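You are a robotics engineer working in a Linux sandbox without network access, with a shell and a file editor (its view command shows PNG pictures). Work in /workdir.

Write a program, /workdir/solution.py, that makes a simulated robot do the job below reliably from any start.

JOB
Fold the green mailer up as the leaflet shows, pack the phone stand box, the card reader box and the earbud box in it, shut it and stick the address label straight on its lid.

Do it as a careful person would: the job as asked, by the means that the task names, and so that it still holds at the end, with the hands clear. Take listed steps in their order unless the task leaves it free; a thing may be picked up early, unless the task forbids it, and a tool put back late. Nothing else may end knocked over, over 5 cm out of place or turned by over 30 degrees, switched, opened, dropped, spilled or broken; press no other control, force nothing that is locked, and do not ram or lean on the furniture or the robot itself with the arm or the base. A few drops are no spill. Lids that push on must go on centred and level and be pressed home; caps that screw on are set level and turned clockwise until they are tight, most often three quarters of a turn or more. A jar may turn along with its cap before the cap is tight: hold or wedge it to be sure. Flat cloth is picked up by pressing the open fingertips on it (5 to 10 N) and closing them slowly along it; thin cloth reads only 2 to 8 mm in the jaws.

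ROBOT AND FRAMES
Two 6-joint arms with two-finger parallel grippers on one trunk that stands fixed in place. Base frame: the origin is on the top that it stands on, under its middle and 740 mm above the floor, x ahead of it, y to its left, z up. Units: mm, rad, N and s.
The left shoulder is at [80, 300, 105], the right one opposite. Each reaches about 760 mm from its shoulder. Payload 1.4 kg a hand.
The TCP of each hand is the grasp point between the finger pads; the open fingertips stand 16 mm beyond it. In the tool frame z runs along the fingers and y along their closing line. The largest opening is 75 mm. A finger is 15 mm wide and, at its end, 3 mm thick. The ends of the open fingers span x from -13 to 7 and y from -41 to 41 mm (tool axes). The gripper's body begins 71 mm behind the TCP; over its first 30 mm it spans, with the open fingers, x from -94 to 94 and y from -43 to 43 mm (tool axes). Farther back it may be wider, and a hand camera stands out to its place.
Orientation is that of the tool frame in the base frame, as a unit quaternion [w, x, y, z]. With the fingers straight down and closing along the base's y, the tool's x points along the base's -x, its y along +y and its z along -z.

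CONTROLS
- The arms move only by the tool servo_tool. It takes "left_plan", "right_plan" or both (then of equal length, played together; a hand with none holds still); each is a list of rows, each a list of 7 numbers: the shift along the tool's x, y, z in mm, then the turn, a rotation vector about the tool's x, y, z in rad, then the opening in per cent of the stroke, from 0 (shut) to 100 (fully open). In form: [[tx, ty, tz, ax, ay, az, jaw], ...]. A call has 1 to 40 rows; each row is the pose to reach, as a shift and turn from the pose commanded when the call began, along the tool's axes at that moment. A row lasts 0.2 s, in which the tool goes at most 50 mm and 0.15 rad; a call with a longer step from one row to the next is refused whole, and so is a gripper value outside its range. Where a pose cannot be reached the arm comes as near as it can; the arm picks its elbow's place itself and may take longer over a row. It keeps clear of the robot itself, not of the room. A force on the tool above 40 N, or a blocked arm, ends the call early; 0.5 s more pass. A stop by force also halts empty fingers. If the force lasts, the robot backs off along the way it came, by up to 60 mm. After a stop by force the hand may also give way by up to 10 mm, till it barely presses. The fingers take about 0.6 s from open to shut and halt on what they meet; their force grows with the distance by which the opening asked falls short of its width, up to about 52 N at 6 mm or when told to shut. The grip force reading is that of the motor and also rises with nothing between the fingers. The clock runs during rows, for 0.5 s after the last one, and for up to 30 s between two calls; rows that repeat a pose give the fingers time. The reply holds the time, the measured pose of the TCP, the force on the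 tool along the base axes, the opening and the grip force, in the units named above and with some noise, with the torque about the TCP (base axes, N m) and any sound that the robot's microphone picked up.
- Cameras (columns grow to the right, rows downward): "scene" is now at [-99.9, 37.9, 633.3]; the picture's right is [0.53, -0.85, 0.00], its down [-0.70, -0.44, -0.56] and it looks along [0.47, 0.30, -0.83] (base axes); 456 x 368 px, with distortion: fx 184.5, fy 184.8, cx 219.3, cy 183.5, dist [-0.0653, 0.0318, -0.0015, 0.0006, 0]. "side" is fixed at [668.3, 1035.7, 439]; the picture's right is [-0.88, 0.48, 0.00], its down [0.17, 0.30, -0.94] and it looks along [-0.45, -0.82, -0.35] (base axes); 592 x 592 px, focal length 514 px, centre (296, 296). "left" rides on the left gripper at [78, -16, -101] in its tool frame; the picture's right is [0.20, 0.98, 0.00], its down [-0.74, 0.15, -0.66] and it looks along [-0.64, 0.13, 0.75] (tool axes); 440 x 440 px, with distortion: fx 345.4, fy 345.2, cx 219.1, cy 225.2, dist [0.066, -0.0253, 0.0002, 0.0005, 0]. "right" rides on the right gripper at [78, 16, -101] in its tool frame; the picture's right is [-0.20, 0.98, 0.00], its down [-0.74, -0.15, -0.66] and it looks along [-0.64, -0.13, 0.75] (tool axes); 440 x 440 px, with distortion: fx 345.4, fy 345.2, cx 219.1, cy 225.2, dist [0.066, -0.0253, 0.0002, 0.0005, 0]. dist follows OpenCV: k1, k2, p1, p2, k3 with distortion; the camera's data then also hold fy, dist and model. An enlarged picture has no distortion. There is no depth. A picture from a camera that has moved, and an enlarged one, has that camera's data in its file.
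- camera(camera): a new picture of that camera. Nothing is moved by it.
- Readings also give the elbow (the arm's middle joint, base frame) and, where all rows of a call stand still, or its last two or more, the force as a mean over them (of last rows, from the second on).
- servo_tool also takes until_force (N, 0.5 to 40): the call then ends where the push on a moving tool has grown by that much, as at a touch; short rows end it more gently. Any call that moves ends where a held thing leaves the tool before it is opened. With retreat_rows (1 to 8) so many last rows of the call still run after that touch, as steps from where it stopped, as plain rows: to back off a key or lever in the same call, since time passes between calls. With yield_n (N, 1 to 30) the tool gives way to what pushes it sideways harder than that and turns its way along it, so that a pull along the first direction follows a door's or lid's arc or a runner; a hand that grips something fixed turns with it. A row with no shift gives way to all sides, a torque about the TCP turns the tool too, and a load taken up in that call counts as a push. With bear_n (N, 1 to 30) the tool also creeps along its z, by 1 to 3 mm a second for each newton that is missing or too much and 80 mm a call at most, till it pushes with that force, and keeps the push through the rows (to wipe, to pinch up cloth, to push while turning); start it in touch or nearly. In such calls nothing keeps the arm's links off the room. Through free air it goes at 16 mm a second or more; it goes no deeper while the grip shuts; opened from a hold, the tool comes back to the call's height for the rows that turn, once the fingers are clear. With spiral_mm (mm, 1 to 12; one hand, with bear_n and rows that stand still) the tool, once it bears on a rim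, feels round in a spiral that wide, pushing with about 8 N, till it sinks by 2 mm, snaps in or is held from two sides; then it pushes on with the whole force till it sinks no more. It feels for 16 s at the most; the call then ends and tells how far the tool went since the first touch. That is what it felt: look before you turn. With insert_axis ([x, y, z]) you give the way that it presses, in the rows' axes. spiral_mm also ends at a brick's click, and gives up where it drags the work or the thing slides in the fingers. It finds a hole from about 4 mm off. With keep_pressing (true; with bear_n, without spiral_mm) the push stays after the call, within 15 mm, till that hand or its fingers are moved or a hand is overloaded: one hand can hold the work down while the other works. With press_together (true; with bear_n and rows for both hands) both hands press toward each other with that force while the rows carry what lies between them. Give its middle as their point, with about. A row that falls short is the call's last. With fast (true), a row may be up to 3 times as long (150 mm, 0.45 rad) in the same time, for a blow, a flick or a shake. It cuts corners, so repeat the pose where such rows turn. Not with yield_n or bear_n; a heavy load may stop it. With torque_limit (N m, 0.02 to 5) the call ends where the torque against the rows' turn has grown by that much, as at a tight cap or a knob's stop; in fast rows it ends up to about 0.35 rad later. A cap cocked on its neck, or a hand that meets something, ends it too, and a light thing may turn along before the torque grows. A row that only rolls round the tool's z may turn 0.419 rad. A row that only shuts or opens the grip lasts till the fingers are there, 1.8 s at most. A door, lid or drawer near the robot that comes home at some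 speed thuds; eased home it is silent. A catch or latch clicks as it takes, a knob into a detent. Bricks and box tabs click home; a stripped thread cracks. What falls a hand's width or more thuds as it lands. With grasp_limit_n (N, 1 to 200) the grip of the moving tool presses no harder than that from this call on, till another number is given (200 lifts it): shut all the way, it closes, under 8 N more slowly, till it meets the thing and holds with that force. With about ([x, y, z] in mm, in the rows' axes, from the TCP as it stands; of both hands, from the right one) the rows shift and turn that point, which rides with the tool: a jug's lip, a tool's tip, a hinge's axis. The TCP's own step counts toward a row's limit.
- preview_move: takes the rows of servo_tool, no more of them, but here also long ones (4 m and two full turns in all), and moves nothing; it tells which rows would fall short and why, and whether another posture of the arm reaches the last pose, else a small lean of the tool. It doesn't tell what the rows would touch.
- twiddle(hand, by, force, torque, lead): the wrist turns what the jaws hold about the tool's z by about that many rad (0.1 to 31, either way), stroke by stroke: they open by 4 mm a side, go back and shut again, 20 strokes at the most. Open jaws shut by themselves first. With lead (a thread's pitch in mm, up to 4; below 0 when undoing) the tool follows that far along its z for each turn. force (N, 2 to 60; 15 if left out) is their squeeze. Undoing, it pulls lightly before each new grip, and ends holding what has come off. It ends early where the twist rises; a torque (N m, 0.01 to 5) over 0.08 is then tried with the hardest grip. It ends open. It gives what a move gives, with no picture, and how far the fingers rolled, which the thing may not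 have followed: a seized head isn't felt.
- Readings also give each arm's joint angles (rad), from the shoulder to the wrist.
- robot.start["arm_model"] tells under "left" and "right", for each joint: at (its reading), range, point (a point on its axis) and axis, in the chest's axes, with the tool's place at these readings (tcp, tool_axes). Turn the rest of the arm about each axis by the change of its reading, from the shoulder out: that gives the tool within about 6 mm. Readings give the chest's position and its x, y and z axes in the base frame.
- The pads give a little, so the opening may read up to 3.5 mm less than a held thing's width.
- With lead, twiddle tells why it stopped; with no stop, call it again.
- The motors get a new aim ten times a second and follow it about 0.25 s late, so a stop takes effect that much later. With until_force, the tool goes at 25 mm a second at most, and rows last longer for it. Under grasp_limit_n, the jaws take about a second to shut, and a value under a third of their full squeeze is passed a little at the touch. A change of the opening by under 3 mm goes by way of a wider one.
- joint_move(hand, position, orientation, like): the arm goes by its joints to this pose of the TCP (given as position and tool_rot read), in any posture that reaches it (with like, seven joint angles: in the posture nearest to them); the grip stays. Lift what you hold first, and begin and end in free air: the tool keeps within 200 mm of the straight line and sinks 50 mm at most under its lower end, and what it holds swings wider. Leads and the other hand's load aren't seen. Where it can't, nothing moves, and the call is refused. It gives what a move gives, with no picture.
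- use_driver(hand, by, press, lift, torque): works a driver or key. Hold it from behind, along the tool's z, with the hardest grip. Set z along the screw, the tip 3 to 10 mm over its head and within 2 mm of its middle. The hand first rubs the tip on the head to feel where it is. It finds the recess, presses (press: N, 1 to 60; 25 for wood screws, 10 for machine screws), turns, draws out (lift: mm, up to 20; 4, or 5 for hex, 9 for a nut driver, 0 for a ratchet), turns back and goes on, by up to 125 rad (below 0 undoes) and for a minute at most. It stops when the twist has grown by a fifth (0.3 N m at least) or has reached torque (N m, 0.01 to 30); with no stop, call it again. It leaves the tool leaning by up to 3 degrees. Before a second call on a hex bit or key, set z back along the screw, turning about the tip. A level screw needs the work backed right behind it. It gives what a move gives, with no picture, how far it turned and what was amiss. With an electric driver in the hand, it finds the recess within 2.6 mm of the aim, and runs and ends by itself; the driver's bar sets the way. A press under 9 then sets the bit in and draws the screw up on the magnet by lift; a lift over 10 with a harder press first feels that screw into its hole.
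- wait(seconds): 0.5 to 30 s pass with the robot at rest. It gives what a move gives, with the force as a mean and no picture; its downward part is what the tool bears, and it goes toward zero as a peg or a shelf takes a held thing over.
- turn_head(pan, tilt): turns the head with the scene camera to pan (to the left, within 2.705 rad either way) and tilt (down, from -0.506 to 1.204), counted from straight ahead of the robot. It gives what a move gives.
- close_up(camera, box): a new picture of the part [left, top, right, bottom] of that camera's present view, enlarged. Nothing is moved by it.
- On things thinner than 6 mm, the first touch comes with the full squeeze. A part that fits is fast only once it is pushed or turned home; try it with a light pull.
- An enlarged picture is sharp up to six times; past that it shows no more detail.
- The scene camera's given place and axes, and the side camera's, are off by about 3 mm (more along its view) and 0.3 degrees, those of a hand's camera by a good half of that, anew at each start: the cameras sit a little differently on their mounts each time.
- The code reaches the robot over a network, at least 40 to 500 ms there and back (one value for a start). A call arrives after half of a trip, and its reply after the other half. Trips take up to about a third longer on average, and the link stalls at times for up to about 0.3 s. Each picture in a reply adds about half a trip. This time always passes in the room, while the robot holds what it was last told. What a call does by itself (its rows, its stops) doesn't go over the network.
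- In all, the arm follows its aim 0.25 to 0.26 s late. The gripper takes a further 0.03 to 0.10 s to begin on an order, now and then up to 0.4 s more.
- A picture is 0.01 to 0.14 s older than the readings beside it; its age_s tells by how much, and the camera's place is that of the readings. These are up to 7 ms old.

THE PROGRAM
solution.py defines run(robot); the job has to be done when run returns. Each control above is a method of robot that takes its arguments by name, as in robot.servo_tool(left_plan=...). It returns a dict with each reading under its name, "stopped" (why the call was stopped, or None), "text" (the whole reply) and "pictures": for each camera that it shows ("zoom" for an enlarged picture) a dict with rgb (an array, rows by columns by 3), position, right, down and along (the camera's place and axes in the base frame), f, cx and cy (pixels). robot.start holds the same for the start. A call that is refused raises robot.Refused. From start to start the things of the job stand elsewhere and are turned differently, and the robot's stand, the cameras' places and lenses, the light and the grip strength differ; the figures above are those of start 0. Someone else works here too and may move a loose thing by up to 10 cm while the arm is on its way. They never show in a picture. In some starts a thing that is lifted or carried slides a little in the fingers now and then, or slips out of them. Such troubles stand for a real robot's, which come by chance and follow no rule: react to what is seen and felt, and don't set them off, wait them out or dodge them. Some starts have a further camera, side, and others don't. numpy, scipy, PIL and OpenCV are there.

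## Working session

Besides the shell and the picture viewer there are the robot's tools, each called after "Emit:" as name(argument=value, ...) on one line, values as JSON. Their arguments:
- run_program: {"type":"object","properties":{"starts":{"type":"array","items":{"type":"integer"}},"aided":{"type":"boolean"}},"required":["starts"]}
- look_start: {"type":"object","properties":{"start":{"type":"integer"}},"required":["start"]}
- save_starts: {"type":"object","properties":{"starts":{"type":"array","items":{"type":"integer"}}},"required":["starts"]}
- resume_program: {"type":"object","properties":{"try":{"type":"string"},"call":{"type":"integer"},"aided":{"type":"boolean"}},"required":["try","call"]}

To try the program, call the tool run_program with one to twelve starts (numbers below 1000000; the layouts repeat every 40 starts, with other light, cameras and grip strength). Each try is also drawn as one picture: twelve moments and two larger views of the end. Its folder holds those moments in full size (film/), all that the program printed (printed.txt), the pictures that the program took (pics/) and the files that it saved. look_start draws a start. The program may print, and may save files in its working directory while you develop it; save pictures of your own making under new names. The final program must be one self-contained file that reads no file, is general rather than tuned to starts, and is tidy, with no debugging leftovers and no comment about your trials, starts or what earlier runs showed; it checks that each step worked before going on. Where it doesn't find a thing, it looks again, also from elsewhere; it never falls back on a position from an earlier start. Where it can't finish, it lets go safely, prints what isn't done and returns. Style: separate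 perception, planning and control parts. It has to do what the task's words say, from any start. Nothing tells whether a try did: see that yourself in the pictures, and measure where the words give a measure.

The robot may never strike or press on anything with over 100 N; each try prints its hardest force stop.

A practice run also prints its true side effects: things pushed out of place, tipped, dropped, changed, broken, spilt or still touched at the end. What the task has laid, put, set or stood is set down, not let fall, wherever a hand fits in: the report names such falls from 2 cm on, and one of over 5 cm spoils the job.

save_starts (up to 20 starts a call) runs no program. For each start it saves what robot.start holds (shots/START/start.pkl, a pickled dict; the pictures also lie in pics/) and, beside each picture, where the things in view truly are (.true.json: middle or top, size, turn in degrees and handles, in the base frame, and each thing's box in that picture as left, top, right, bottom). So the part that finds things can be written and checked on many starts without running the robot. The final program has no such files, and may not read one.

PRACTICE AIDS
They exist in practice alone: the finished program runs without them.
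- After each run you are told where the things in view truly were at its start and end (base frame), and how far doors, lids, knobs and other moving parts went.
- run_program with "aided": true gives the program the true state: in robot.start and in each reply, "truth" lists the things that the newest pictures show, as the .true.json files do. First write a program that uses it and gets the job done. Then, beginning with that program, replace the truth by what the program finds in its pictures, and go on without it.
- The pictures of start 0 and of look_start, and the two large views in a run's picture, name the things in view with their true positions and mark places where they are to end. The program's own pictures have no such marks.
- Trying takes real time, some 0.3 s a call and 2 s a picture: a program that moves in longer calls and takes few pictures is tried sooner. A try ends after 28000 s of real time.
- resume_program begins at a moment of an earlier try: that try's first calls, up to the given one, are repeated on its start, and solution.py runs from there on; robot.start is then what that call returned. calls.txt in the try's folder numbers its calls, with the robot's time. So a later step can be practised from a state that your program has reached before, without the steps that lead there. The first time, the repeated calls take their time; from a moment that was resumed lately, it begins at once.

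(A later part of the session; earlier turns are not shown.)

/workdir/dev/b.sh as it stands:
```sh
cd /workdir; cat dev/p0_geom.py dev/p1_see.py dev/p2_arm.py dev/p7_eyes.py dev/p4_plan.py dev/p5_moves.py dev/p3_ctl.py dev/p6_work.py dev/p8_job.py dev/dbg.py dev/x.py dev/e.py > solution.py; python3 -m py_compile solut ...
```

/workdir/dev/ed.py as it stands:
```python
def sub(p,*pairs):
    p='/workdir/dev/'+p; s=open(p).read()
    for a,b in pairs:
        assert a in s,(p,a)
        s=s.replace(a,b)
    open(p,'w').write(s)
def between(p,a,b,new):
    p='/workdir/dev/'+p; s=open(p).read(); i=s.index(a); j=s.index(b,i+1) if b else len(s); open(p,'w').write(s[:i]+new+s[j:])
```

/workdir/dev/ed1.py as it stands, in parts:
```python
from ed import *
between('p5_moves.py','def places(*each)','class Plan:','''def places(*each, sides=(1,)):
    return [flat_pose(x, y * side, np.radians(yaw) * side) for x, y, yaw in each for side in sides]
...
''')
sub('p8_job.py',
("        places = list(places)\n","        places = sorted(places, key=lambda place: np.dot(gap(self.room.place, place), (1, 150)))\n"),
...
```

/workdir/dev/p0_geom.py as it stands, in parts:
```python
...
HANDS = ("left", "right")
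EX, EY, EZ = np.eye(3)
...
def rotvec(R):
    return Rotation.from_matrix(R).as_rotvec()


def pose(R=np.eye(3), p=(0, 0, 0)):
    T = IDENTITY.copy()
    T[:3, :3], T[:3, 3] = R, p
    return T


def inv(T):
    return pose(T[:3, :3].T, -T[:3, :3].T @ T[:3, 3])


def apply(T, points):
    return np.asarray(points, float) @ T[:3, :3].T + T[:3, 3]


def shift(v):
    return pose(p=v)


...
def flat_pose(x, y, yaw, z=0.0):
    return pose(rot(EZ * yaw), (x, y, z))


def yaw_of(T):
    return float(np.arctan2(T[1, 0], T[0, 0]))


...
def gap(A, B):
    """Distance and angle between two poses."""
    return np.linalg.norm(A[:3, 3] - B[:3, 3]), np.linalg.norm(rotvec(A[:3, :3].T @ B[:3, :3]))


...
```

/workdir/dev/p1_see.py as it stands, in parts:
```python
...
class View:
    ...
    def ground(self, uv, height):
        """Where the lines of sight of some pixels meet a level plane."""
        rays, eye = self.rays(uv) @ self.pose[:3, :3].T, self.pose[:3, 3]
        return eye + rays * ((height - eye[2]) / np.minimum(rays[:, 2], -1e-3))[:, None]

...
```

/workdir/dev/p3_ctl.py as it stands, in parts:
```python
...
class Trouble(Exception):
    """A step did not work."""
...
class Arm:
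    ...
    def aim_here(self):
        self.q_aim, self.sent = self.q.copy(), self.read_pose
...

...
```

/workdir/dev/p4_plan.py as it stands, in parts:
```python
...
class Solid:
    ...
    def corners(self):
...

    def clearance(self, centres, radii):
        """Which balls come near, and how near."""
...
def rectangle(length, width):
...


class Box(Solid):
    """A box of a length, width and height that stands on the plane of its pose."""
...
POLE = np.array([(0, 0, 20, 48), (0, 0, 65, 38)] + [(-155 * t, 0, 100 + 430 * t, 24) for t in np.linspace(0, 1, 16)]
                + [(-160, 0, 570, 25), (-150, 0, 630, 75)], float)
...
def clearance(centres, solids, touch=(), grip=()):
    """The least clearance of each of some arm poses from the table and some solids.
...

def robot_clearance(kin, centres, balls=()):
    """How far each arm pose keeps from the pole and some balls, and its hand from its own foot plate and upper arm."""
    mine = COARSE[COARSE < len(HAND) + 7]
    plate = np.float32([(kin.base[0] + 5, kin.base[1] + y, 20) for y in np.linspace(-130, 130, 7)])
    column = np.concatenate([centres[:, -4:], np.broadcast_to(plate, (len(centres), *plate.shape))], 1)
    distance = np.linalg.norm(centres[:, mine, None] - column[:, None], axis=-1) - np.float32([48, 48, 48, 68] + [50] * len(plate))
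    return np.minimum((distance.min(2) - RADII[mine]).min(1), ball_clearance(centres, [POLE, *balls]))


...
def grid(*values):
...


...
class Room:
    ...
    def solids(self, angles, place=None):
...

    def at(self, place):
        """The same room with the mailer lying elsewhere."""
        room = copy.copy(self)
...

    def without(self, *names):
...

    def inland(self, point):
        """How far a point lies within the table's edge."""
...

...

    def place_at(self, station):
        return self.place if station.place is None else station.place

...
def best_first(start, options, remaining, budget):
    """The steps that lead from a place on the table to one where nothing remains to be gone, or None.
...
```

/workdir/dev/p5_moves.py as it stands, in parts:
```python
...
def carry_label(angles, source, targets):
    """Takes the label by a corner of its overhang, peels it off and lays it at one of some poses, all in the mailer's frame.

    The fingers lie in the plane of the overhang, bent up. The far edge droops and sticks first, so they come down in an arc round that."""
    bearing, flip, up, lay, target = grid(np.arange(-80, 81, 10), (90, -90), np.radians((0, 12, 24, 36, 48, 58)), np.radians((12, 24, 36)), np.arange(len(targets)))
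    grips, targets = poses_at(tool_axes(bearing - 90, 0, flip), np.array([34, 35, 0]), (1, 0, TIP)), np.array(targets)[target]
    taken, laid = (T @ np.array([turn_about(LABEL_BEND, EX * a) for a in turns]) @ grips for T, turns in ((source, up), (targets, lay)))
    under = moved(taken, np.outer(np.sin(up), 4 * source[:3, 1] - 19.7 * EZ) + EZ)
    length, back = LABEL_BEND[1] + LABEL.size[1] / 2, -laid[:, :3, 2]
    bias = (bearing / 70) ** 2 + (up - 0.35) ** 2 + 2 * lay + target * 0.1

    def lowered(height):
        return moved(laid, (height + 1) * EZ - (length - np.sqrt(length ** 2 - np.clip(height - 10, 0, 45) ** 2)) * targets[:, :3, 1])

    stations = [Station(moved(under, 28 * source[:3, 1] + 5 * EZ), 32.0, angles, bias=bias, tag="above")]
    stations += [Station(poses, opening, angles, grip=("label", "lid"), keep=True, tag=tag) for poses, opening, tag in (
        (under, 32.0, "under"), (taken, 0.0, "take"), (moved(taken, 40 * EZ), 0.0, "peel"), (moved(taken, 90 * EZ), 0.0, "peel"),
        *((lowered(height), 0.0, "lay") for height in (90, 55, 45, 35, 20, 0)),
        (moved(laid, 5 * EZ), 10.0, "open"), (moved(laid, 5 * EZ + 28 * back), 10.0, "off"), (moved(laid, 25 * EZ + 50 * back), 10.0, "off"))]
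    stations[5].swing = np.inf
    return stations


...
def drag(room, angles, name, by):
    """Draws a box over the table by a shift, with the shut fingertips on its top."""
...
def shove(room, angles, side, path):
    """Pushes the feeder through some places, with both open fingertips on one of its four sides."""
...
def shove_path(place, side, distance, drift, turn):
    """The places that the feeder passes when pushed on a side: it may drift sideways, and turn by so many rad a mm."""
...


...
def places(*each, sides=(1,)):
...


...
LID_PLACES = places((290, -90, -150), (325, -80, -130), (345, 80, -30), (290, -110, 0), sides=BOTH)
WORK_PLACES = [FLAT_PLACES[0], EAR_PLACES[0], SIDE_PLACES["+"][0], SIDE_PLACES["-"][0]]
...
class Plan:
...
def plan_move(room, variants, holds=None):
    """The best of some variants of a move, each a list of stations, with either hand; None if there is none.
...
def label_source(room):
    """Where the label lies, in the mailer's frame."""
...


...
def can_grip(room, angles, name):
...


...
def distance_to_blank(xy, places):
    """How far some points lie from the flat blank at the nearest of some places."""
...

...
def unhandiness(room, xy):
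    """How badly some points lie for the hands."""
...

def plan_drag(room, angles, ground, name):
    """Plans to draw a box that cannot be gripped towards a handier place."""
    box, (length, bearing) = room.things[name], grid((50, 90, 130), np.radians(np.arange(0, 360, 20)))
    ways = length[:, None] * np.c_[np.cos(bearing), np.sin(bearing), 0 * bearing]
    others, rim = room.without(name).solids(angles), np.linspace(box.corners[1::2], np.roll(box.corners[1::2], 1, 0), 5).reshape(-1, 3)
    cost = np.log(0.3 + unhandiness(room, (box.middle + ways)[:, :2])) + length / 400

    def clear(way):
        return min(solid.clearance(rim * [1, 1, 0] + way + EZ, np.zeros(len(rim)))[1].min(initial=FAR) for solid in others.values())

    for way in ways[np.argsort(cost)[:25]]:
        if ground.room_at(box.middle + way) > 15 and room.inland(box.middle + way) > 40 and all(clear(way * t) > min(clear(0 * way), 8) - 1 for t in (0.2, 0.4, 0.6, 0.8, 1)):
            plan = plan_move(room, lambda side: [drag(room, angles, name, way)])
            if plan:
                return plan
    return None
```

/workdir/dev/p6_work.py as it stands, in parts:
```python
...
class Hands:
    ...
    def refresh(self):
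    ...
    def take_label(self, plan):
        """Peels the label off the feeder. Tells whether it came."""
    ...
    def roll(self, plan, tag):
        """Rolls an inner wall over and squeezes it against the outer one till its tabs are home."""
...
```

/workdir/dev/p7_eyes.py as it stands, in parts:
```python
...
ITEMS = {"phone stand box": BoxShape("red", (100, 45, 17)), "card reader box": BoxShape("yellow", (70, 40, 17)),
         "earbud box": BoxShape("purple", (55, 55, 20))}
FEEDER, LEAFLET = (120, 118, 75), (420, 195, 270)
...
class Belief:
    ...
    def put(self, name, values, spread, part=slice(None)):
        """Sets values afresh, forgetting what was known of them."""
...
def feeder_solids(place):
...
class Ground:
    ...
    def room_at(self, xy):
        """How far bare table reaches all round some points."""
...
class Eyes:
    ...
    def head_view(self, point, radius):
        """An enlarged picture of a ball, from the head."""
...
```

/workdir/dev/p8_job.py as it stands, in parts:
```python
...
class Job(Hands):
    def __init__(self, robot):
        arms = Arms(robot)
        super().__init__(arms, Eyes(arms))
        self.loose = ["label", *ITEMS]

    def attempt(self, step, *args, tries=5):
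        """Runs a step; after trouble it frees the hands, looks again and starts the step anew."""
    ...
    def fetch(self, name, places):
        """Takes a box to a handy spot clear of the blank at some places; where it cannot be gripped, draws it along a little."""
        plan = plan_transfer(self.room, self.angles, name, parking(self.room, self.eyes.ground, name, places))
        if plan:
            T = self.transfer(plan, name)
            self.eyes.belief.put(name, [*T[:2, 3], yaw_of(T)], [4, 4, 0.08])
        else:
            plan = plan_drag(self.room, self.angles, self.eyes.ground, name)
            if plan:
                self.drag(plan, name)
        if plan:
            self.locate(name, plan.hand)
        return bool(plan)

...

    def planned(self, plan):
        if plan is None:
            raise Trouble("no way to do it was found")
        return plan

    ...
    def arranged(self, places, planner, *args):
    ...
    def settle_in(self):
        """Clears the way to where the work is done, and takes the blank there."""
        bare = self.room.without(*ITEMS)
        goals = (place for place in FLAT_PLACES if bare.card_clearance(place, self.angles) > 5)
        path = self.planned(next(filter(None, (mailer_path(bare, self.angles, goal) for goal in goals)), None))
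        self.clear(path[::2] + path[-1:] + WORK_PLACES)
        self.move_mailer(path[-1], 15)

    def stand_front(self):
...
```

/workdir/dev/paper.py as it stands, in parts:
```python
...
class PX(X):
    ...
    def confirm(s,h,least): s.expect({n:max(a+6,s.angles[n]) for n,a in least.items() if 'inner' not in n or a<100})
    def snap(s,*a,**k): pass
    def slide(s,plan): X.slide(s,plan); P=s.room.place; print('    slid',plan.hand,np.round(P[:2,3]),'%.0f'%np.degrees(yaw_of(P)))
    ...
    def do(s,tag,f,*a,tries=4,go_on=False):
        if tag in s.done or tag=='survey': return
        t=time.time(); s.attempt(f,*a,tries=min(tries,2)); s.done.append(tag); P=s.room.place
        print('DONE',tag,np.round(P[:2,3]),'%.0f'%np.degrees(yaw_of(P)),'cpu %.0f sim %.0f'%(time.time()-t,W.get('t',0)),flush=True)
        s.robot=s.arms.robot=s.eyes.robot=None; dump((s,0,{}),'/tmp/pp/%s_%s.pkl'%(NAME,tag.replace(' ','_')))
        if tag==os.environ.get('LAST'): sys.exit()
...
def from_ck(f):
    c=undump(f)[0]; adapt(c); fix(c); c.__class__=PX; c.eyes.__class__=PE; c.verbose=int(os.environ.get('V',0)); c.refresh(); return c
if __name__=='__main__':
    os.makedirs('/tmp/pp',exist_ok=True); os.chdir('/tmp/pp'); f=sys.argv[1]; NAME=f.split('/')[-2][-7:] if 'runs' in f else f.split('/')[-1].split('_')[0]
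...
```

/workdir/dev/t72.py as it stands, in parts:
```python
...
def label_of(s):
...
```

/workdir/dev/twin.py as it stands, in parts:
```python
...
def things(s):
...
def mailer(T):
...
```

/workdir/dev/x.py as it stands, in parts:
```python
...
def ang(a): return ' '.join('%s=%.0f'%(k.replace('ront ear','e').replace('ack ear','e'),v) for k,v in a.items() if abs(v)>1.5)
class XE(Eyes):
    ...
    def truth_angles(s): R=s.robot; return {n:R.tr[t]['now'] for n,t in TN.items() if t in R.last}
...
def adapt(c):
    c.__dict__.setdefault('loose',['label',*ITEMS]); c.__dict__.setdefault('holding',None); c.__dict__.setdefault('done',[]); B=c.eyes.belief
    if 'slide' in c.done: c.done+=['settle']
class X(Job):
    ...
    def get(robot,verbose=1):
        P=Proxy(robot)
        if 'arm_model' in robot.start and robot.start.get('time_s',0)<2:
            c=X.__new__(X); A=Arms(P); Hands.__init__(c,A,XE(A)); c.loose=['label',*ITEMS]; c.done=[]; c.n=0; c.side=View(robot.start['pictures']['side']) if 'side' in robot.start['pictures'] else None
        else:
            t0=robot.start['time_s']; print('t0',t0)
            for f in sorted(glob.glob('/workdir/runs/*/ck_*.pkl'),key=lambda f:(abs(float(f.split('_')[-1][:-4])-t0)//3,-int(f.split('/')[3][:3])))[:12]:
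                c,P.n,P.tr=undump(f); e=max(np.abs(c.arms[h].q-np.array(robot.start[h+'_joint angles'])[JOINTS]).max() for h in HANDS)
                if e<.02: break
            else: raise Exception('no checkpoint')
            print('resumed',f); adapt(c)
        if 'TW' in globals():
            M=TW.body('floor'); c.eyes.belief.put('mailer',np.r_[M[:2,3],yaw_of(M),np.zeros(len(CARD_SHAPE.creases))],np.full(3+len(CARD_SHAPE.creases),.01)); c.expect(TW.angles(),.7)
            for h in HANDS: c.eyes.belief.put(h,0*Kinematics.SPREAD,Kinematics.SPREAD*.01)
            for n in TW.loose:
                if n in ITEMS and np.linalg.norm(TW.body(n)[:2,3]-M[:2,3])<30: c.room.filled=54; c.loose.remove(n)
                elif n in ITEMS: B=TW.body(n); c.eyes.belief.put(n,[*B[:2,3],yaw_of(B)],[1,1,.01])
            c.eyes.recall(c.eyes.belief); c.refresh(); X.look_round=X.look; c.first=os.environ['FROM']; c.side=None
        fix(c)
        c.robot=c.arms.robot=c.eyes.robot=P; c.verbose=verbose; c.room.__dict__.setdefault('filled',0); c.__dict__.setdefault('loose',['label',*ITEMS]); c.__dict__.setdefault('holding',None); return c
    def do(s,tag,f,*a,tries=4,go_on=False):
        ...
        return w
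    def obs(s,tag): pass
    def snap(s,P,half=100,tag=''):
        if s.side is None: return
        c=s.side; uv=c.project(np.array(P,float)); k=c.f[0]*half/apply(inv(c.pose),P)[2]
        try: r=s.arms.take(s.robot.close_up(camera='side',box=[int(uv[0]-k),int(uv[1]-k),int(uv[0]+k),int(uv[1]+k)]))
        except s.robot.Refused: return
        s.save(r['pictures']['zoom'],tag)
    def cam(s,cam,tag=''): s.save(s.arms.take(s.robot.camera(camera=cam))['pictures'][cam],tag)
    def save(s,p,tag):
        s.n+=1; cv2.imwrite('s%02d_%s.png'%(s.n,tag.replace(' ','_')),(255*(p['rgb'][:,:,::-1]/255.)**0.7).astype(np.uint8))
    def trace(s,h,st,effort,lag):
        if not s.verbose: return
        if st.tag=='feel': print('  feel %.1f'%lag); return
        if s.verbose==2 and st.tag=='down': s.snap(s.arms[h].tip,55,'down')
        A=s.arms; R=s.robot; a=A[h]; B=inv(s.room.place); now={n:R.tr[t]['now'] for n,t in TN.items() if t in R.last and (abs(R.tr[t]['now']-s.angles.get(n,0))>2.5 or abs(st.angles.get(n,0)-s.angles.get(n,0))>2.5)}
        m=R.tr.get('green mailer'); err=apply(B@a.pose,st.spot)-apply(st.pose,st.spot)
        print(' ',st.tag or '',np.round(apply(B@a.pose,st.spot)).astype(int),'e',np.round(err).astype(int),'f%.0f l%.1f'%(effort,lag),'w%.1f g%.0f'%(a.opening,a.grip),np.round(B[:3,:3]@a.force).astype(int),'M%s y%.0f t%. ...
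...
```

```bash
cd /workdir/dev; cat > e1.py <<'E'
from ed import *
sub('p4_plan.py',("""    def place_at(self, station):""",'''    def standing_room(self, angles, box):
        """How far a box on the table keeps from the robot's feet and all other things."""
        rim = np.linspace(box.corners[::2], np.roll(box.corners[::2], 1, 0), 6).reshape(-1, 3) + EZ
        feet = np.vstack([POLE[:1], *[[(*xyz, 42) for xyz in foot_plate(kin)] for kin in self.kins.values()]])
        least = (np.linalg.norm(rim[:, None, :2] - feet[:, :2], axis=2) - feet[:, 3]).min()
        for solid in self.solids(angles).values():
            least = solid.clearance(rim, np.zeros(len(rim)))[1].min(initial=least)
        return min(least, self.inland(box.middle) - 40)

    def place_at(self, station):'''),
("""    plate = np.float32([(kin.base[0] + 5, kin.base[1] + y, 20) for y in np.linspace(-130, 130, 7)])
""","""    plate = foot_plate(kin)
"""),
("def robot_clearance(",'''def foot_plate(kin):
    return np.float32([(kin.base[0] + 5, kin.base[1] + y, 20) for y in np.linspace(-130, 130, 7)])


def robot_clearance('''))
sub('p5_moves.py',("grid(np.arange(-80, 81, 10), (90, -90), np.radians((0, 12, 24, 36, 48, 58)),","grid(np.arange(-100, 101, 10), (90, -90), np.radians((0, 12, 24, 36, 48, 60, 70, 78)),"))
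between('p5_moves.py','    others, rim = room.without(name)',None,'''    cost, rest = np.log(0.3 + unhandiness(room, (box.middle + ways)[:, :2])) + length / 400, room.without(name)
    least = min(rest.standing_room(angles, box) - 1, 8)
    for way in ways[np.argsort(cost)[:25]]:
        if all(rest.standing_room(angles, Box(shift(way * t) @ box.pose, box.size)) > least for t in (0.2, 0.4, 0.6, 0.8, 1)):
            plan = plan_move(room, lambda side: [drag(room, angles, name, way)])
            if plan:
                return plan
    return None


def plan_shove(room, angles, remaining):
    """Plans the first of the pushes that take the feeder to a place of which nothing remains to be gone."""
    start, rest = room.things["feeder"].pose, room.without("feeder", "label")
    least = min(rest.standing_room(angles, room.things["feeder"]) - 1, 8)

    def push(side, path):
        if all(rest.standing_room(angles, Box(place, FEEDER)) > least for place in path[::-1]):
            return plan_move(room, lambda _: [shove(room, angles, side, path)])
        return None

    def options(place):
        for side, distance, drift, turn in itertools.product(range(4), (25, 55, 110, 180, 260), (0, -0.3, 0.3), (0, -0.003, 0.003)):
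            path = shove_path(place, side, distance, drift, turn)
            if not (drift and turn):
                yield 100 + distance * (1 + abs(drift) + 100 * abs(turn)), path[-1], lambda side=side, path=path: push(side, path)

    plans = best_first(start, options, remaining, 250)
    return plans[0] if plans else None


def feeder_berths(room, ground, places):
    """Points on the table where the feeder is out of the way of the blank at some places."""
    xy = np.column_stack(grid(np.arange(100, 600, 25), np.arange(-750, 751, 25)))
    return xy[(distance_to_blank(xy, places) > 150) & (ground.room_at(xy) > 50) & (unhandiness(room, xy) < 0.6)]


def can_peel(room, place):
    """Whether a hand can take the label from the feeder at a place."""
    room = room.at(flat_pose(2000, 0, 0))
    room.things = {**room.things, **feeder_solids(place)}
    return bool(plan_move(room, lambda side: [carry_label({}, label_source(room), [np.eye(4)])[:5]]))
''')
sub('p5_moves.py',("def plan_drag(room, angles, ground, name):","def plan_drag(room, angles, name):"))
sub('p8_job.py',("plan_drag(self.room, self.angles, self.eyes.ground, name)","plan_drag(self.room, self.angles, name)"),
("""        self.loose = ["label", *ITEMS]
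""","""        self.loose = ["label", *ITEMS]
        self.home = None  # where the feeder stood, once it has been moved
"""),
("""    def planned(self, plan):""",'''    def move_feeder(self, remaining, places=()):
        if self.home is None:
            self.home = self.room.things["feeder"].pose
        for _ in range(8):
            if remaining(self.room.things["feeder"].pose) <= 8:
                return
            plan = self.arranged(places, plan_shove, remaining)
            self.shove(plan)
            self.locate("label", plan.hand)
        raise Trouble("the feeder did not follow")

    def clear_feeder(self, places):
        """Pushes the feeder aside if it stands in the way of the blank at some places."""
        if distance_to_blank(self.room.things["feeder"].corners[:, :2], places).min() < 30:
            berths = feeder_berths(self.room, self.eyes.ground, places)
            self.move_feeder(lambda place: np.linalg.norm(berths - place[:2, 3], axis=1).min(initial=1e3) - 25)

    def present_feeder(self):
        """Sees that the feeder stands where it stood, or as little turned from that as the hands need."""
        self.locate("label")
        place = self.room.things["feeder"].pose
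        home = place if self.home is None else self.home
        if self.home is not None or not can_peel(self.room, place):
            goals = (home @ flat_pose(0, 0, turn) for turn in (0, -0.15, 0.15, -0.3, 0.3))
            goal = next((goal for goal in goals if all(can_peel(self.room, goal @ flat_pose(0, 0, turn)) for turn in (-0.1, 0.1))), home)
            self.move_feeder(lambda place: max(gap(place, goal)[0] - 18, 200 * gap(place, goal)[1] - 12), LID_PLACES)

    def planned(self, plan):'''),
("""        bare = self.room.without(*ITEMS)
""","""        bare = self.room.without("feeder", *self.loose)
"""),
("""        self.clear(path[::2] + path[-1:] + WORK_PLACES)
""","""        self.clear(path[::2] + path[-1:] + WORK_PLACES)
        self.clear_feeder(path[-1:] + WORK_PLACES)
"""))
sub('x.py',("c.__dict__.setdefault('done',[]);","c.__dict__.setdefault('done',[]); c.__dict__.setdefault('home',None); c.snapping=False;"),
("c.done=[]; c.n=0;","c.done=[]; c.home=None; c.snapping=False; c.n=0;"),
("        if s.verbose==2 and st.tag=='down': s.snap(s.arms[h].tip,55,'down')\n","        if s.snapping: s.snap(s.arms[h].tip,s.snapping,st.tag or '')\n"),
("    def obs(s,tag): pass\n",'''    def obs(s,tag):
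        if 'TW' in globals(): return
        if tag[:4] in ('roll','wing','earb','tb','ti','labe'):
            P=apply(s.room.place,(0,0,60)); s.snap(P,150,tag); v=s.eyes.head_view(P,150); s.save({'rgb':v.rgb},'head'+tag); print('  TRUE',ang(s.eyes.truth_angles()))
    def tell(s,name):
        t=s.robot.tr.get({'label':'address label'}.get(name,name)); b=s.eyes.belief[name] if name in s.eyes.belief else None
        print('  ',name,'believed',None if b is None else np.round(b*[1,1,57.3]),'true',t and (np.round(t['centre']),t.get('yaw'),t.get('tilt')))
    def locate(s,name,*a): s.tell(name); Job.locate(s,name,*a); s.tell(name)
'''))
E
python3 e1.py; cat > e.py <<'E'
def peel_test(c):
    c.locate('label'); room=c.room; plan=c.planned(plan_move(room,lambda side:[carry_label(c.angles,label_source(room),[np.eye(4)])[:5]]))
    print('take',np.round(np.degrees(rotvec((inv(label_source(room))@plan.stations[2].pose)[:3,:3]))),'dip',np.degrees(np.arcsin(-plan.stations[2].pose[2,2])))
    c.snapping=80; ok=c.take_label(plan); c.snapping=False; c.tell('label'); print('came',ok)
def shove_test(c):
    home=c.room.things['feeder'].pose; c.clear_feeder(WORK_PLACES)
    c.move_feeder(lambda place: max(gap(place, home)[0] - 18, 200 * gap(place, home)[1] - 12)); print('home',gap(c.room.things['feeder'].pose,home))
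def drag_test(c):
    for n in ITEMS:
        if not can_grip(c.room,c.angles,n):
            for _ in range(3):
                plan=c.planned(plan_drag(c.room,c.angles,n)); c.drag(plan,n); c.locate(n,plan.hand)
                if can_grip(c.room,c.angles,n): return
def main(robot):
    c=(PX if 'PX' in globals() else X).get(robot,1)
    c.do('survey',c.survey)
    if 'pf' not in c.done and 'PX' not in globals():
        for n in c.loose: c.tell(n)
        c.do('drag',drag_test,c,tries=1,go_on=True)
        if distance_to_blank(c.room.things["feeder"].corners[:, :2], WORK_PLACES).min() < 30 : c.do('shove',shove_test,c,tries=2,go_on=True)
        else: c.do('present',c.present_feeder,tries=1,go_on=True)
        c.do('peel',peel_test,c,tries=1,go_on=True)
        return
    c.do('pf',c.lift,'front',45,tries=4)
    c.do('settle',c.settle_in)
    for t in '-+': c.do('pi'+t,c.lift,'inner'+t,20,tries=3)
    c.do('bend',c.stand_front)
    c.do('crease',c.lift_back)
    c.do('back',c.stand_back)
    for n in ('front ear-','back ear-','front ear+','back ear+'): c.do(n,c.turn_ear,n)
    for t in '-+': c.do('curl'+t,c.curl,t)
    c.snapping=70
    c.do('roll-',c.lock_side,'-',tries=1)
    c.snapping=False
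    c.do('roll+',c.lock_side,'+',tries=1)
    for t in '+-': c.do('wing'+t,c.turn_wing,'wing'+t,tries=2,go_on=True)
    for n in ITEMS: c.do(n,c.pack,n,tries=2,go_on=True)
    c.do('tb',c.crease_lid,tries=1)
    c.do('present',c.present_feeder)
    c.snapping=110
    c.do('ti',c.shut_lid,tries=1)
    c.do('label',c.stick_label,tries=1)
E
cat > t74.py <<'E'
from paper import *
def fake(s,ck='/workdir/runs/058_start25/ck_survey_71.7.pkl'):
    c=from_ck(ck); T=things(s); B=c.eyes.belief; M=mailer(T)
    B.put('mailer',[*M[:2,3],yaw_of(M)],[1,1,.01],slice(3)); L=label_of(s); B.put('label',[*L[:2,3],yaw_of(L)],[1,1,.01])
    for n in ITEMS: B.put(n,[*T[n]['centre'][:2],np.radians(T[n]['yaw'])],[1,1,.01])
    c.room.fixtures={}; c.room.table=np.float32(rectangle(2000,2000)); c.eyes.ground.bare[:]=True; c.eyes.ground.bare[0]=False
    for h in HANDS: a=c.arms[h]; a.q=a.kin.rest.copy(); a.aim_here()
    c.refresh(); return c
if __name__=='__main__':
  def sh(s,plan): X.shove(s,plan); print('    shove',plan.hand,np.round(s.eyes.belief['label']*[1,1,57]))
  PX.shove=sh
  for s in eval(sys.argv[1]):
    c=fake(s); print(s,np.round(c.eyes.belief['label']*[1,1,57]),[can_grip(c.room,{},n) for n in ITEMS]); t=time.time()
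    try:
        drag_test(c); print('   grip',[can_grip(c.room,{},n) for n in ITEMS])
        if distance_to_blank(c.room.things["feeder"].corners[:, :2], WORK_PLACES).min() < 30 : shove_test(c)
        else: c.present_feeder()
        peel_test(c)
    except Trouble as e: print('   FAIL',e)
    print('   cpu %.0f'%(time.time()-t))
E
sed -i 's/    def snap(s,\*a,\*\*k): pass/    def snap(s,*a,**k): pass\n    tell=snap/' paper.py
export MALLOC_TRIM_THRESHOLD_=1000000000 MALLOC_MMAP_THRESHOLD_=1000000000; (timeout 500 python3 t74.py "[4,38,5,13,23]" > /tmp/a.txt 2>&1 &  timeout 500 python3 t74.py "[6,26,39,37,24]" > /tmp/b.txt 2>&1; wait); cat /tmp/a.txt /tmp/b.txt | cut -c1-160
```

```text
4 [275. 111. -90.] [True, True, True]
   grip [True, True, True]
    shove right [275. 371. -90.]
    shove left [275. 111. -90.]
home (np.float64(3.9899730740210366e-10), np.float64(5.461187058131144e-13))
take [116. -28. -54.] dip 22.19878032025295
came True
   cpu 2
38 [ 174.   32. -123.] [True, True, True]
   grip [True, True, True]
    shove right [ 319.  248. -123.]
    shove left [ 420.  397. -123.]
   FAIL no way to do it was found
   cpu 13
5 [180. -21.  54.] [True, True, True]
   grip [True, True, True]
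    shove right [162.  -3.  49.]
    shove right [ 304. -216.    5.]
    shove right [ 319. -395.    5.]
   FAIL no way to do it was found
   cpu 28
13 [141.  28.  78.] [True, True, True]
   grip [True, True, True]
    shove left [ 192. -249.  122.]
    shove left [ 238. -400.   91.]
   FAIL no way to do it was found
   cpu 23
23 [266. 519. -74.] [True, False, True]
   grip [True, True, True]
   FAIL no way to do it was found
   cpu 2
6 [233. 142. -88.] [True, True, True]
   grip [True, True, True]
    shove right [302. 405. -88.]
    shove left [233. 142. -88.]
home (np.float64(4.118556168648244e-10), np.float64(5.574492579711767e-13))
take [116. -28. -54.] dip 22.19878032025295
came True
   cpu 2
26 [ 204. -135.   90.] [True, True, True]
   grip [True, True, True]
    shove left [ 204. -395.   90.]
    shove right [ 204. -135.   90.]
home (np.float64(4.54218294532012e-10), np.float64(5.465627950229647e-13))
take [136.  -9. -24.] dip 44.29298933933915
came True
   cpu 1
39 [ 235. -136.   61.] [True, True, True]
   grip [True, True, True]
    shove right [ 177. -401.   61.]
    shove right [ 264. -244.   61.]
    shove right [ 277. -188.   61.]
    shove right [ 237. -147.   61.]
home (np.float64(10.700467279347384), np.float64(9.78711237552542e-13))
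take [126.  -0.   0.] dip 35.99999999999105
came True
   cpu 12
37 [141.  -1.  72.] [False, True, True]
   grip [True, True, True]
   FAIL no way to do it was found
   cpu 4
24 [193. 537. -88.] [True, False, True]
   grip [True, True, True]
take [132. -20. -76.] dip 25.65890627324488
came True
   cpu 1
```

```bash
cd /workdir; sh dev/b.sh
```

```text
(no output)
```

Emit:
run_program(starts=[4,38,5,13,37,26,39,6,27,29,23,24], aided=true)

```text
start 4: the program ran to its end; ended at 135 s after 88 calls; force stops 2, the hardest at 40 N; side effects: order label is still touched; picture: runs/059_start4/film.png
truly, at the start (base frame, mm): green mailer middle [297.0, -255.0, 2.0], turned 111.0 degrees; phone stand box middle [-14.0, -482.0, 9.0], turned -131.0 degrees; green mailer inside top [293.0, -256.0, 3.0], turned 111.0 degrees; card reader box middle [118.0, -570.0, 9.0], turned -115.0 degrees; earbud box middle [243.0, -567.0, 10.0], turned 79.0 degrees; address label middle [275.0, 111.0, 75.0], turned 90.0 degrees; green mailer left front ear middle [428.0, -341.0, 2.0], turned to -0.0 degrees (shut 90.0, open 0.0); green mailer front wall middle [384.0, -222.0, 2.0], turned to 0.0 degrees (shut 90.0, open 0.0); green mailer left outer wall middle [345.0, -382.0, 2.0], turned to 0.0 degrees (shut 90.0, open 0.0); green mailer left wall top middle [357.0, -415.0, 2.0], turned to 0.0 degrees (shut 90.0, open 0.0); green mailer left inner wall middle [370.0, -448.0, 2.0], turned to 0.0 degrees (shut 90.0, open 0.0); green mailer left back ear middle [255.0, -407.0, 2.0], turned to 0.0 degrees (shut 90.0, open 0.0); green mailer back wall middle [208.0, -288.0, 2.0], turned to -0.0 degrees (shut 90.0, open 0.0); green mailer right front ear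 middle [338.0, -103.0, 2.0], turned to -0.0 degrees (shut 90.0, open 0.0); green mailer right outer wall middle [248.0, -128.0, 2.0], turned to 0.0 degrees (shut 90.0, open 0.0); label feeder middle [238.0, 111.0, 38.0], turned 90.0 degrees
truly, at the end (base frame, mm): green mailer middle [297.0, -255.0, 2.0], turned 111.0 degrees; phone stand box middle [-14.0, -482.0, 9.0], turned -131.0 degrees; green mailer inside top [293.0, -256.0, 3.0], turned 111.0 degrees; card reader box middle [118.0, -570.0, 9.0], turned -115.0 degrees; earbud box middle [243.0, -567.0, 10.0], turned 79.0 degrees; address label middle [287.0, 114.0, 140.0], turned 82.0 degrees; label feeder middle [238.0, 116.0, 38.0], turned 88.0 degrees; green mailer right inner wall middle [223.0, -61.0, 2.0], turned to 0.0 degrees (shut 90.0, open 0.0); green mailer right front ear middle [338.0, -103.0, 2.0], turned to -0.0 degrees (shut 90.0, open 0.0); green mailer right wall top middle [236.0, -94.0, 2.0], turned to 0.0 degrees (shut 90.0, open 0.0); green mailer right outer wall middle [248.0, -128.0, 2.0], turned to 0.0 degrees (shut 90.0, open 0.0); green mailer right back ear middle [165.0, -169.0, 2.0], turned to 0.0 degrees (shut 90.0, open 0.0); green mailer front wall middle [384.0, -222.0, 2.0], turned to 0.0 degrees (shut 90.0, open 0.0); green mailer right lid wing middle [80.0, -213.0, 2.0], turned to 0.0 degrees (shut 90.0, open 0.0); green mailer back wall middle [208.0, -288.0, 2.0], turned to -0.0 degrees (shut 90.0, open 0.0)
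truly, parts that move: green mailer left front ear turns from 90 (shut) to 0 (open) degrees: -0 at the start, -0 to -0 on the way, -0 at the end; green mailer front wall turns from 90 (shut) to 0 (open) degrees: 0 at the start, 0 to 0 on the way, 0 at the end; green mailer left outer wall turns from 90 (shut) to 0 (open) degrees: 0 at the start, 0 to 0 on the way, 0 at the end; green mailer left wall top turns from 90 (shut) to 0 (open) degrees: 0 at the start, 0 to 0 on the way, 0 at the end; green mailer left inner wall turns from 90 (shut) to 0 (open) degrees: 0 at the start, 0 to 0 on the way, 0 at the end; green mailer left back ear turns from 90 (shut) to 0 (open) degrees: 0 at the start, 0 to 0 on the way, 0 at the end; green mailer back wall turns from 90 (shut) to 0 (open) degrees: -0 at the start, -0 to -0 on the way, -0 at the end; green mailer right front ear turns from 90 (shut) to 0 (open) degrees: -0 at the start, -0 to -0 on the way, -0 at the end

start 38: the program ran to its end; ended at 148 s after 87 calls; force stops 2, the hardest at 40 N; side effects: order label is still touched; picture: runs/059_start38/film.png
truly, at the start (base frame, mm): green mailer middle [316.0, -243.0, 2.0], turned 57.0 degrees; phone stand box middle [452.0, -537.0, 9.0], turned 52.0 degrees; green mailer inside top [313.0, -241.0, 3.0], turned 57.0 degrees; card reader box middle [133.0, -519.0, 9.0], turned -14.0 degrees; earbud box middle [285.0, -597.0, 10.0], turned 28.0 degrees; address label middle [174.0, 32.0, 75.0], turned 56.0 degrees; green mailer front wall middle [395.0, -293.0, 2.0], turned to 0.0 degrees (shut 90.0, open 0.0); green mailer right front ear middle [463.0, -185.0, 2.0], turned to -0.0 degrees (shut 90.0, open 0.0); green mailer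 left front ear middle [326.0, -400.0, 2.0], turned to -0.0 degrees (shut 90.0, open 0.0); green mailer right outer wall middle [389.0, -128.0, 2.0], turned to 0.0 degrees (shut 90.0, open 0.0); green mailer left outer wall middle [243.0, -358.0, 2.0], turned to 0.0 degrees (shut 90.0, open 0.0); green mailer back wall middle [237.0, -192.0, 2.0], turned to -0.0 degrees (shut 90.0, open 0.0); green mailer right wall top middle [409.0, -98.0, 2.0], turned to 0.0 degrees (shut 90.0, open 0.0); green mailer left wall top middle [224.0, -388.0, 2.0], turned to 0.0 degrees (shut 90.0, open 0.0); green mailer right inner wall middle [428.0, -68.0, 2.0], turned to 0.0 degrees (shut 90.0, open 0.0); green mailer right back ear middle [307.0, -86.0, 2.0], turned to 0.0 degrees (shut 90.0, open 0.0)
truly, at the end (base frame, mm): green mailer middle [316.0, -242.0, 2.0], turned 57.0 degrees; phone stand box middle [452.0, -537.0, 9.0], turned 52.0 degrees; green mailer inside top [312.0, -240.0, 3.0], turned 57.0 degrees; card reader box middle [133.0, -519.0, 9.0], turned -14.0 degrees; earbud box middle [285.0, -597.0, 10.0], turned 28.0 degrees; address label middle [178.0, 31.0, 143.0], turned 50.0 degrees; label feeder middle [144.0, 57.0, 38.0], turned 56.0 degrees; green mailer right lid wing middle [221.0, -43.0, 2.0], turned to 0.1 degrees (shut 90.0, open 0.0); green mailer lid middle [159.0, -141.0, 2.0], turned to -0.0 degrees (shut 90.0, open 0.0); green mailer right back ear middle [307.0, -84.0, 2.0], turned to 0.0 degrees (shut 90.0, open 0.0); green mailer tuck flap middle [84.0, -93.0, 2.0], turned to -0.0 degrees (shut 90.0, open 0.0); green mailer back wall middle [237.0, -191.0, 2.0], turned to 0.0 degrees (shut 90.0, open 0.0); green mailer right outer wall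 middle [390.0, -127.0, 2.0], turned to 0.0 degrees (shut 90.0, open 0.0); green mailer right wall top middle [409.0, -97.0, 2.0], turned to -0.0 degrees (shut 90.0, open 0.0); green mailer left lid wing middle [96.0, -238.0, 2.0], turned to 0.0 degrees (shut 90.0, open 0.0); green mailer right inner wall middle [428.0, -68.0, 2.0], turned to -0.0 degrees (shut 90.0, open 0.0)
truly, parts that move: green mailer front wall turns from 90 (shut) to 0 (open) degrees: 0 at the start, 0 to 0 on the way, 0 at the end; green mailer right front ear turns from 90 (shut) to 0 (open) degrees: -0 at the start, -0 to -0 on the way, -0 at the end; green mailer left front ear turns from 90 (shut) to 0 (open) degrees: -0 at the start, -0 to -0 on the way, -0 at the end; green mailer right outer wall turns from 90 (shut) to 0 (open) degrees: 0 at the start, 0 to 0 on the way, 0 at the end; green mailer left outer wall turns from 90 (shut) to 0 (open) degrees: 0 at the start, 0 to 0 on the way, 0 at the end; green mailer back wall turns from 90 (shut) to 0 (open) degrees: -0 at the start, -0 to -0 on the way, 0 at the end; green mailer right wall top turns from 90 (shut) to 0 (open) degrees: 0 at the start, 0 to 0 on the way, -0 at the end; green mailer left wall top turns from 90 (shut) to 0 (open) degrees: 0 at the start, 0 to 0 on the way, 0 at the end

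start 5: the program ran to its end; ended at 146 s after 75 calls; force stops 0; side effects: order label is still touched; picture: runs/059_start5/film.png
truly, at the start (base frame, mm): green mailer middle [282.0, 471.0, 2.0], turned -156.0 degrees; phone stand box middle [558.0, 586.0, 9.0], turned -174.0 degrees; green mailer inside top [283.0, 467.0, 3.0], turned -156.0 degrees; card reader box middle [555.0, 390.0, 9.0], turned 166.0 degrees; earbud box middle [426.0, 660.0, 10.0], turned -167.0 degrees; address label middle [180.0, -21.0, 75.0], turned -126.0 degrees; green mailer right front ear middle [127.0, 502.0, 2.0], turned to -0.0 degrees (shut 90.0, open 0.0); green mailer front wall middle [243.0, 556.0, 2.0], turned to 0.0 degrees (shut 90.0, open 0.0); green mailer right outer wall middle [158.0, 414.0, 2.0], turned to 0.0 degrees (shut 90.0, open 0.0); green mailer right wall top middle [125.0, 400.0, 2.0], turned to 0.0 degrees (shut 90.0, open 0.0); green mailer right inner wall middle [93.0, 385.0, 2.0], turned to 0.0 degrees (shut 90.0, open 0.0); green mailer right back ear middle [204.0, 334.0, 2.0], turned to 0.0 degrees (shut 90.0, open 0.0); green mailer left front ear middle [359.0, 608.0, 2.0], turned to -0.0 degrees (shut 90.0, open 0.0); label feeder middle [210.0, -43.0, 38.0], turned -126.0 degrees; green mailer back wall middle [321.0, 385.0, 2.0], turned to -0.0 degrees (shut 90.0, open 0.0); green mailer left outer wall middle [406.0, 527.0, 2.0], turned to 0.0 degrees (shut 90.0, open 0.0)
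truly, at the end (base frame, mm): green mailer middle [282.0, 471.0, 2.0], turned -156.0 degrees; phone stand box middle [558.0, 586.0, 9.0], turned -174.0 degrees; green mailer inside top [283.0, 467.0, 3.0], turned -156.0 degrees; card reader box middle [555.0, 390.0, 9.0], turned 166.0 degrees; earbud box middle [426.0, 660.0, 10.0], turned -167.0 degrees; address label middle [171.0, -17.0, 147.0], turned -132.0 degrees; label feeder middle [206.0, -38.0, 38.0], turned -127.0 degrees; green mailer right lid wing middle [253.0, 252.0, 2.0], turned to 0.0 degrees (shut 90.0, open 0.0); leaflet middle [630.0, 143.0, 133.0], turned -136.0 degrees; green mailer tuck flap middle [396.0, 220.0, 2.0], turned to -0.0 degrees (shut 90.0, open 0.0); green mailer lid middle [359.0, 301.0, 2.0], turned to -0.0 degrees (shut 90.0, open 0.0); green mailer right inner wall middle [93.0, 385.0, 2.0], turned to 0.0 degrees (shut 90.0, open 0.0); green mailer right wall top middle [125.0, 400.0, 2.0], turned to 0.0 degrees (shut 90.0, open 0.0); green mailer right outer wall middle [158.0, 414.0, 2.0], turned to 0.0 degrees (shut 90.0, open 0.0); green mailer back wall middle [321.0, 385.0, 2.0], turned to -0.0 degrees (shut 90.0, open 0.0)
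truly, parts that move: green mailer right front ear turns from 90 (shut) to 0 (open) degrees: -0 at the start, -0 to -0 on the way, -0 at the end; green mailer front wall turns from 90 (shut) to 0 (open) degrees: 0 at the start, 0 to 0 on the way, 0 at the end; green mailer right outer wall turns from 90 (shut) to 0 (open) degrees: 0 at the start, 0 to 0 on the way, 0 at the end; green mailer right wall top turns from 90 (shut) to 0 (open) degrees: 0 at the start, 0 to 0 on the way, 0 at the end; green mailer right inner wall turns from 90 (shut) to 0 (open) degrees: 0 at the start, 0 to 0 on the way, 0 at the end; green mailer right back ear turns from 90 (shut) to 0 (open) degrees: 0 at the start, 0 to 0 on the way, 0 at the end; green mailer left front ear turns from 90 (shut) to 0 (open) degrees: -0 at the start, -0 to -0 on the way, -0 at the end; green mailer back wall turns from 90 (shut) to 0 (open) degrees: -0 at the start, -0 to -0 on the way, -0 at the end

start 13: the program ran to its end; ended at 149 s after 97 calls; force stops 1, the hardest at 40 N; side effects: order label is still touched; picture: runs/059_start13/film.png
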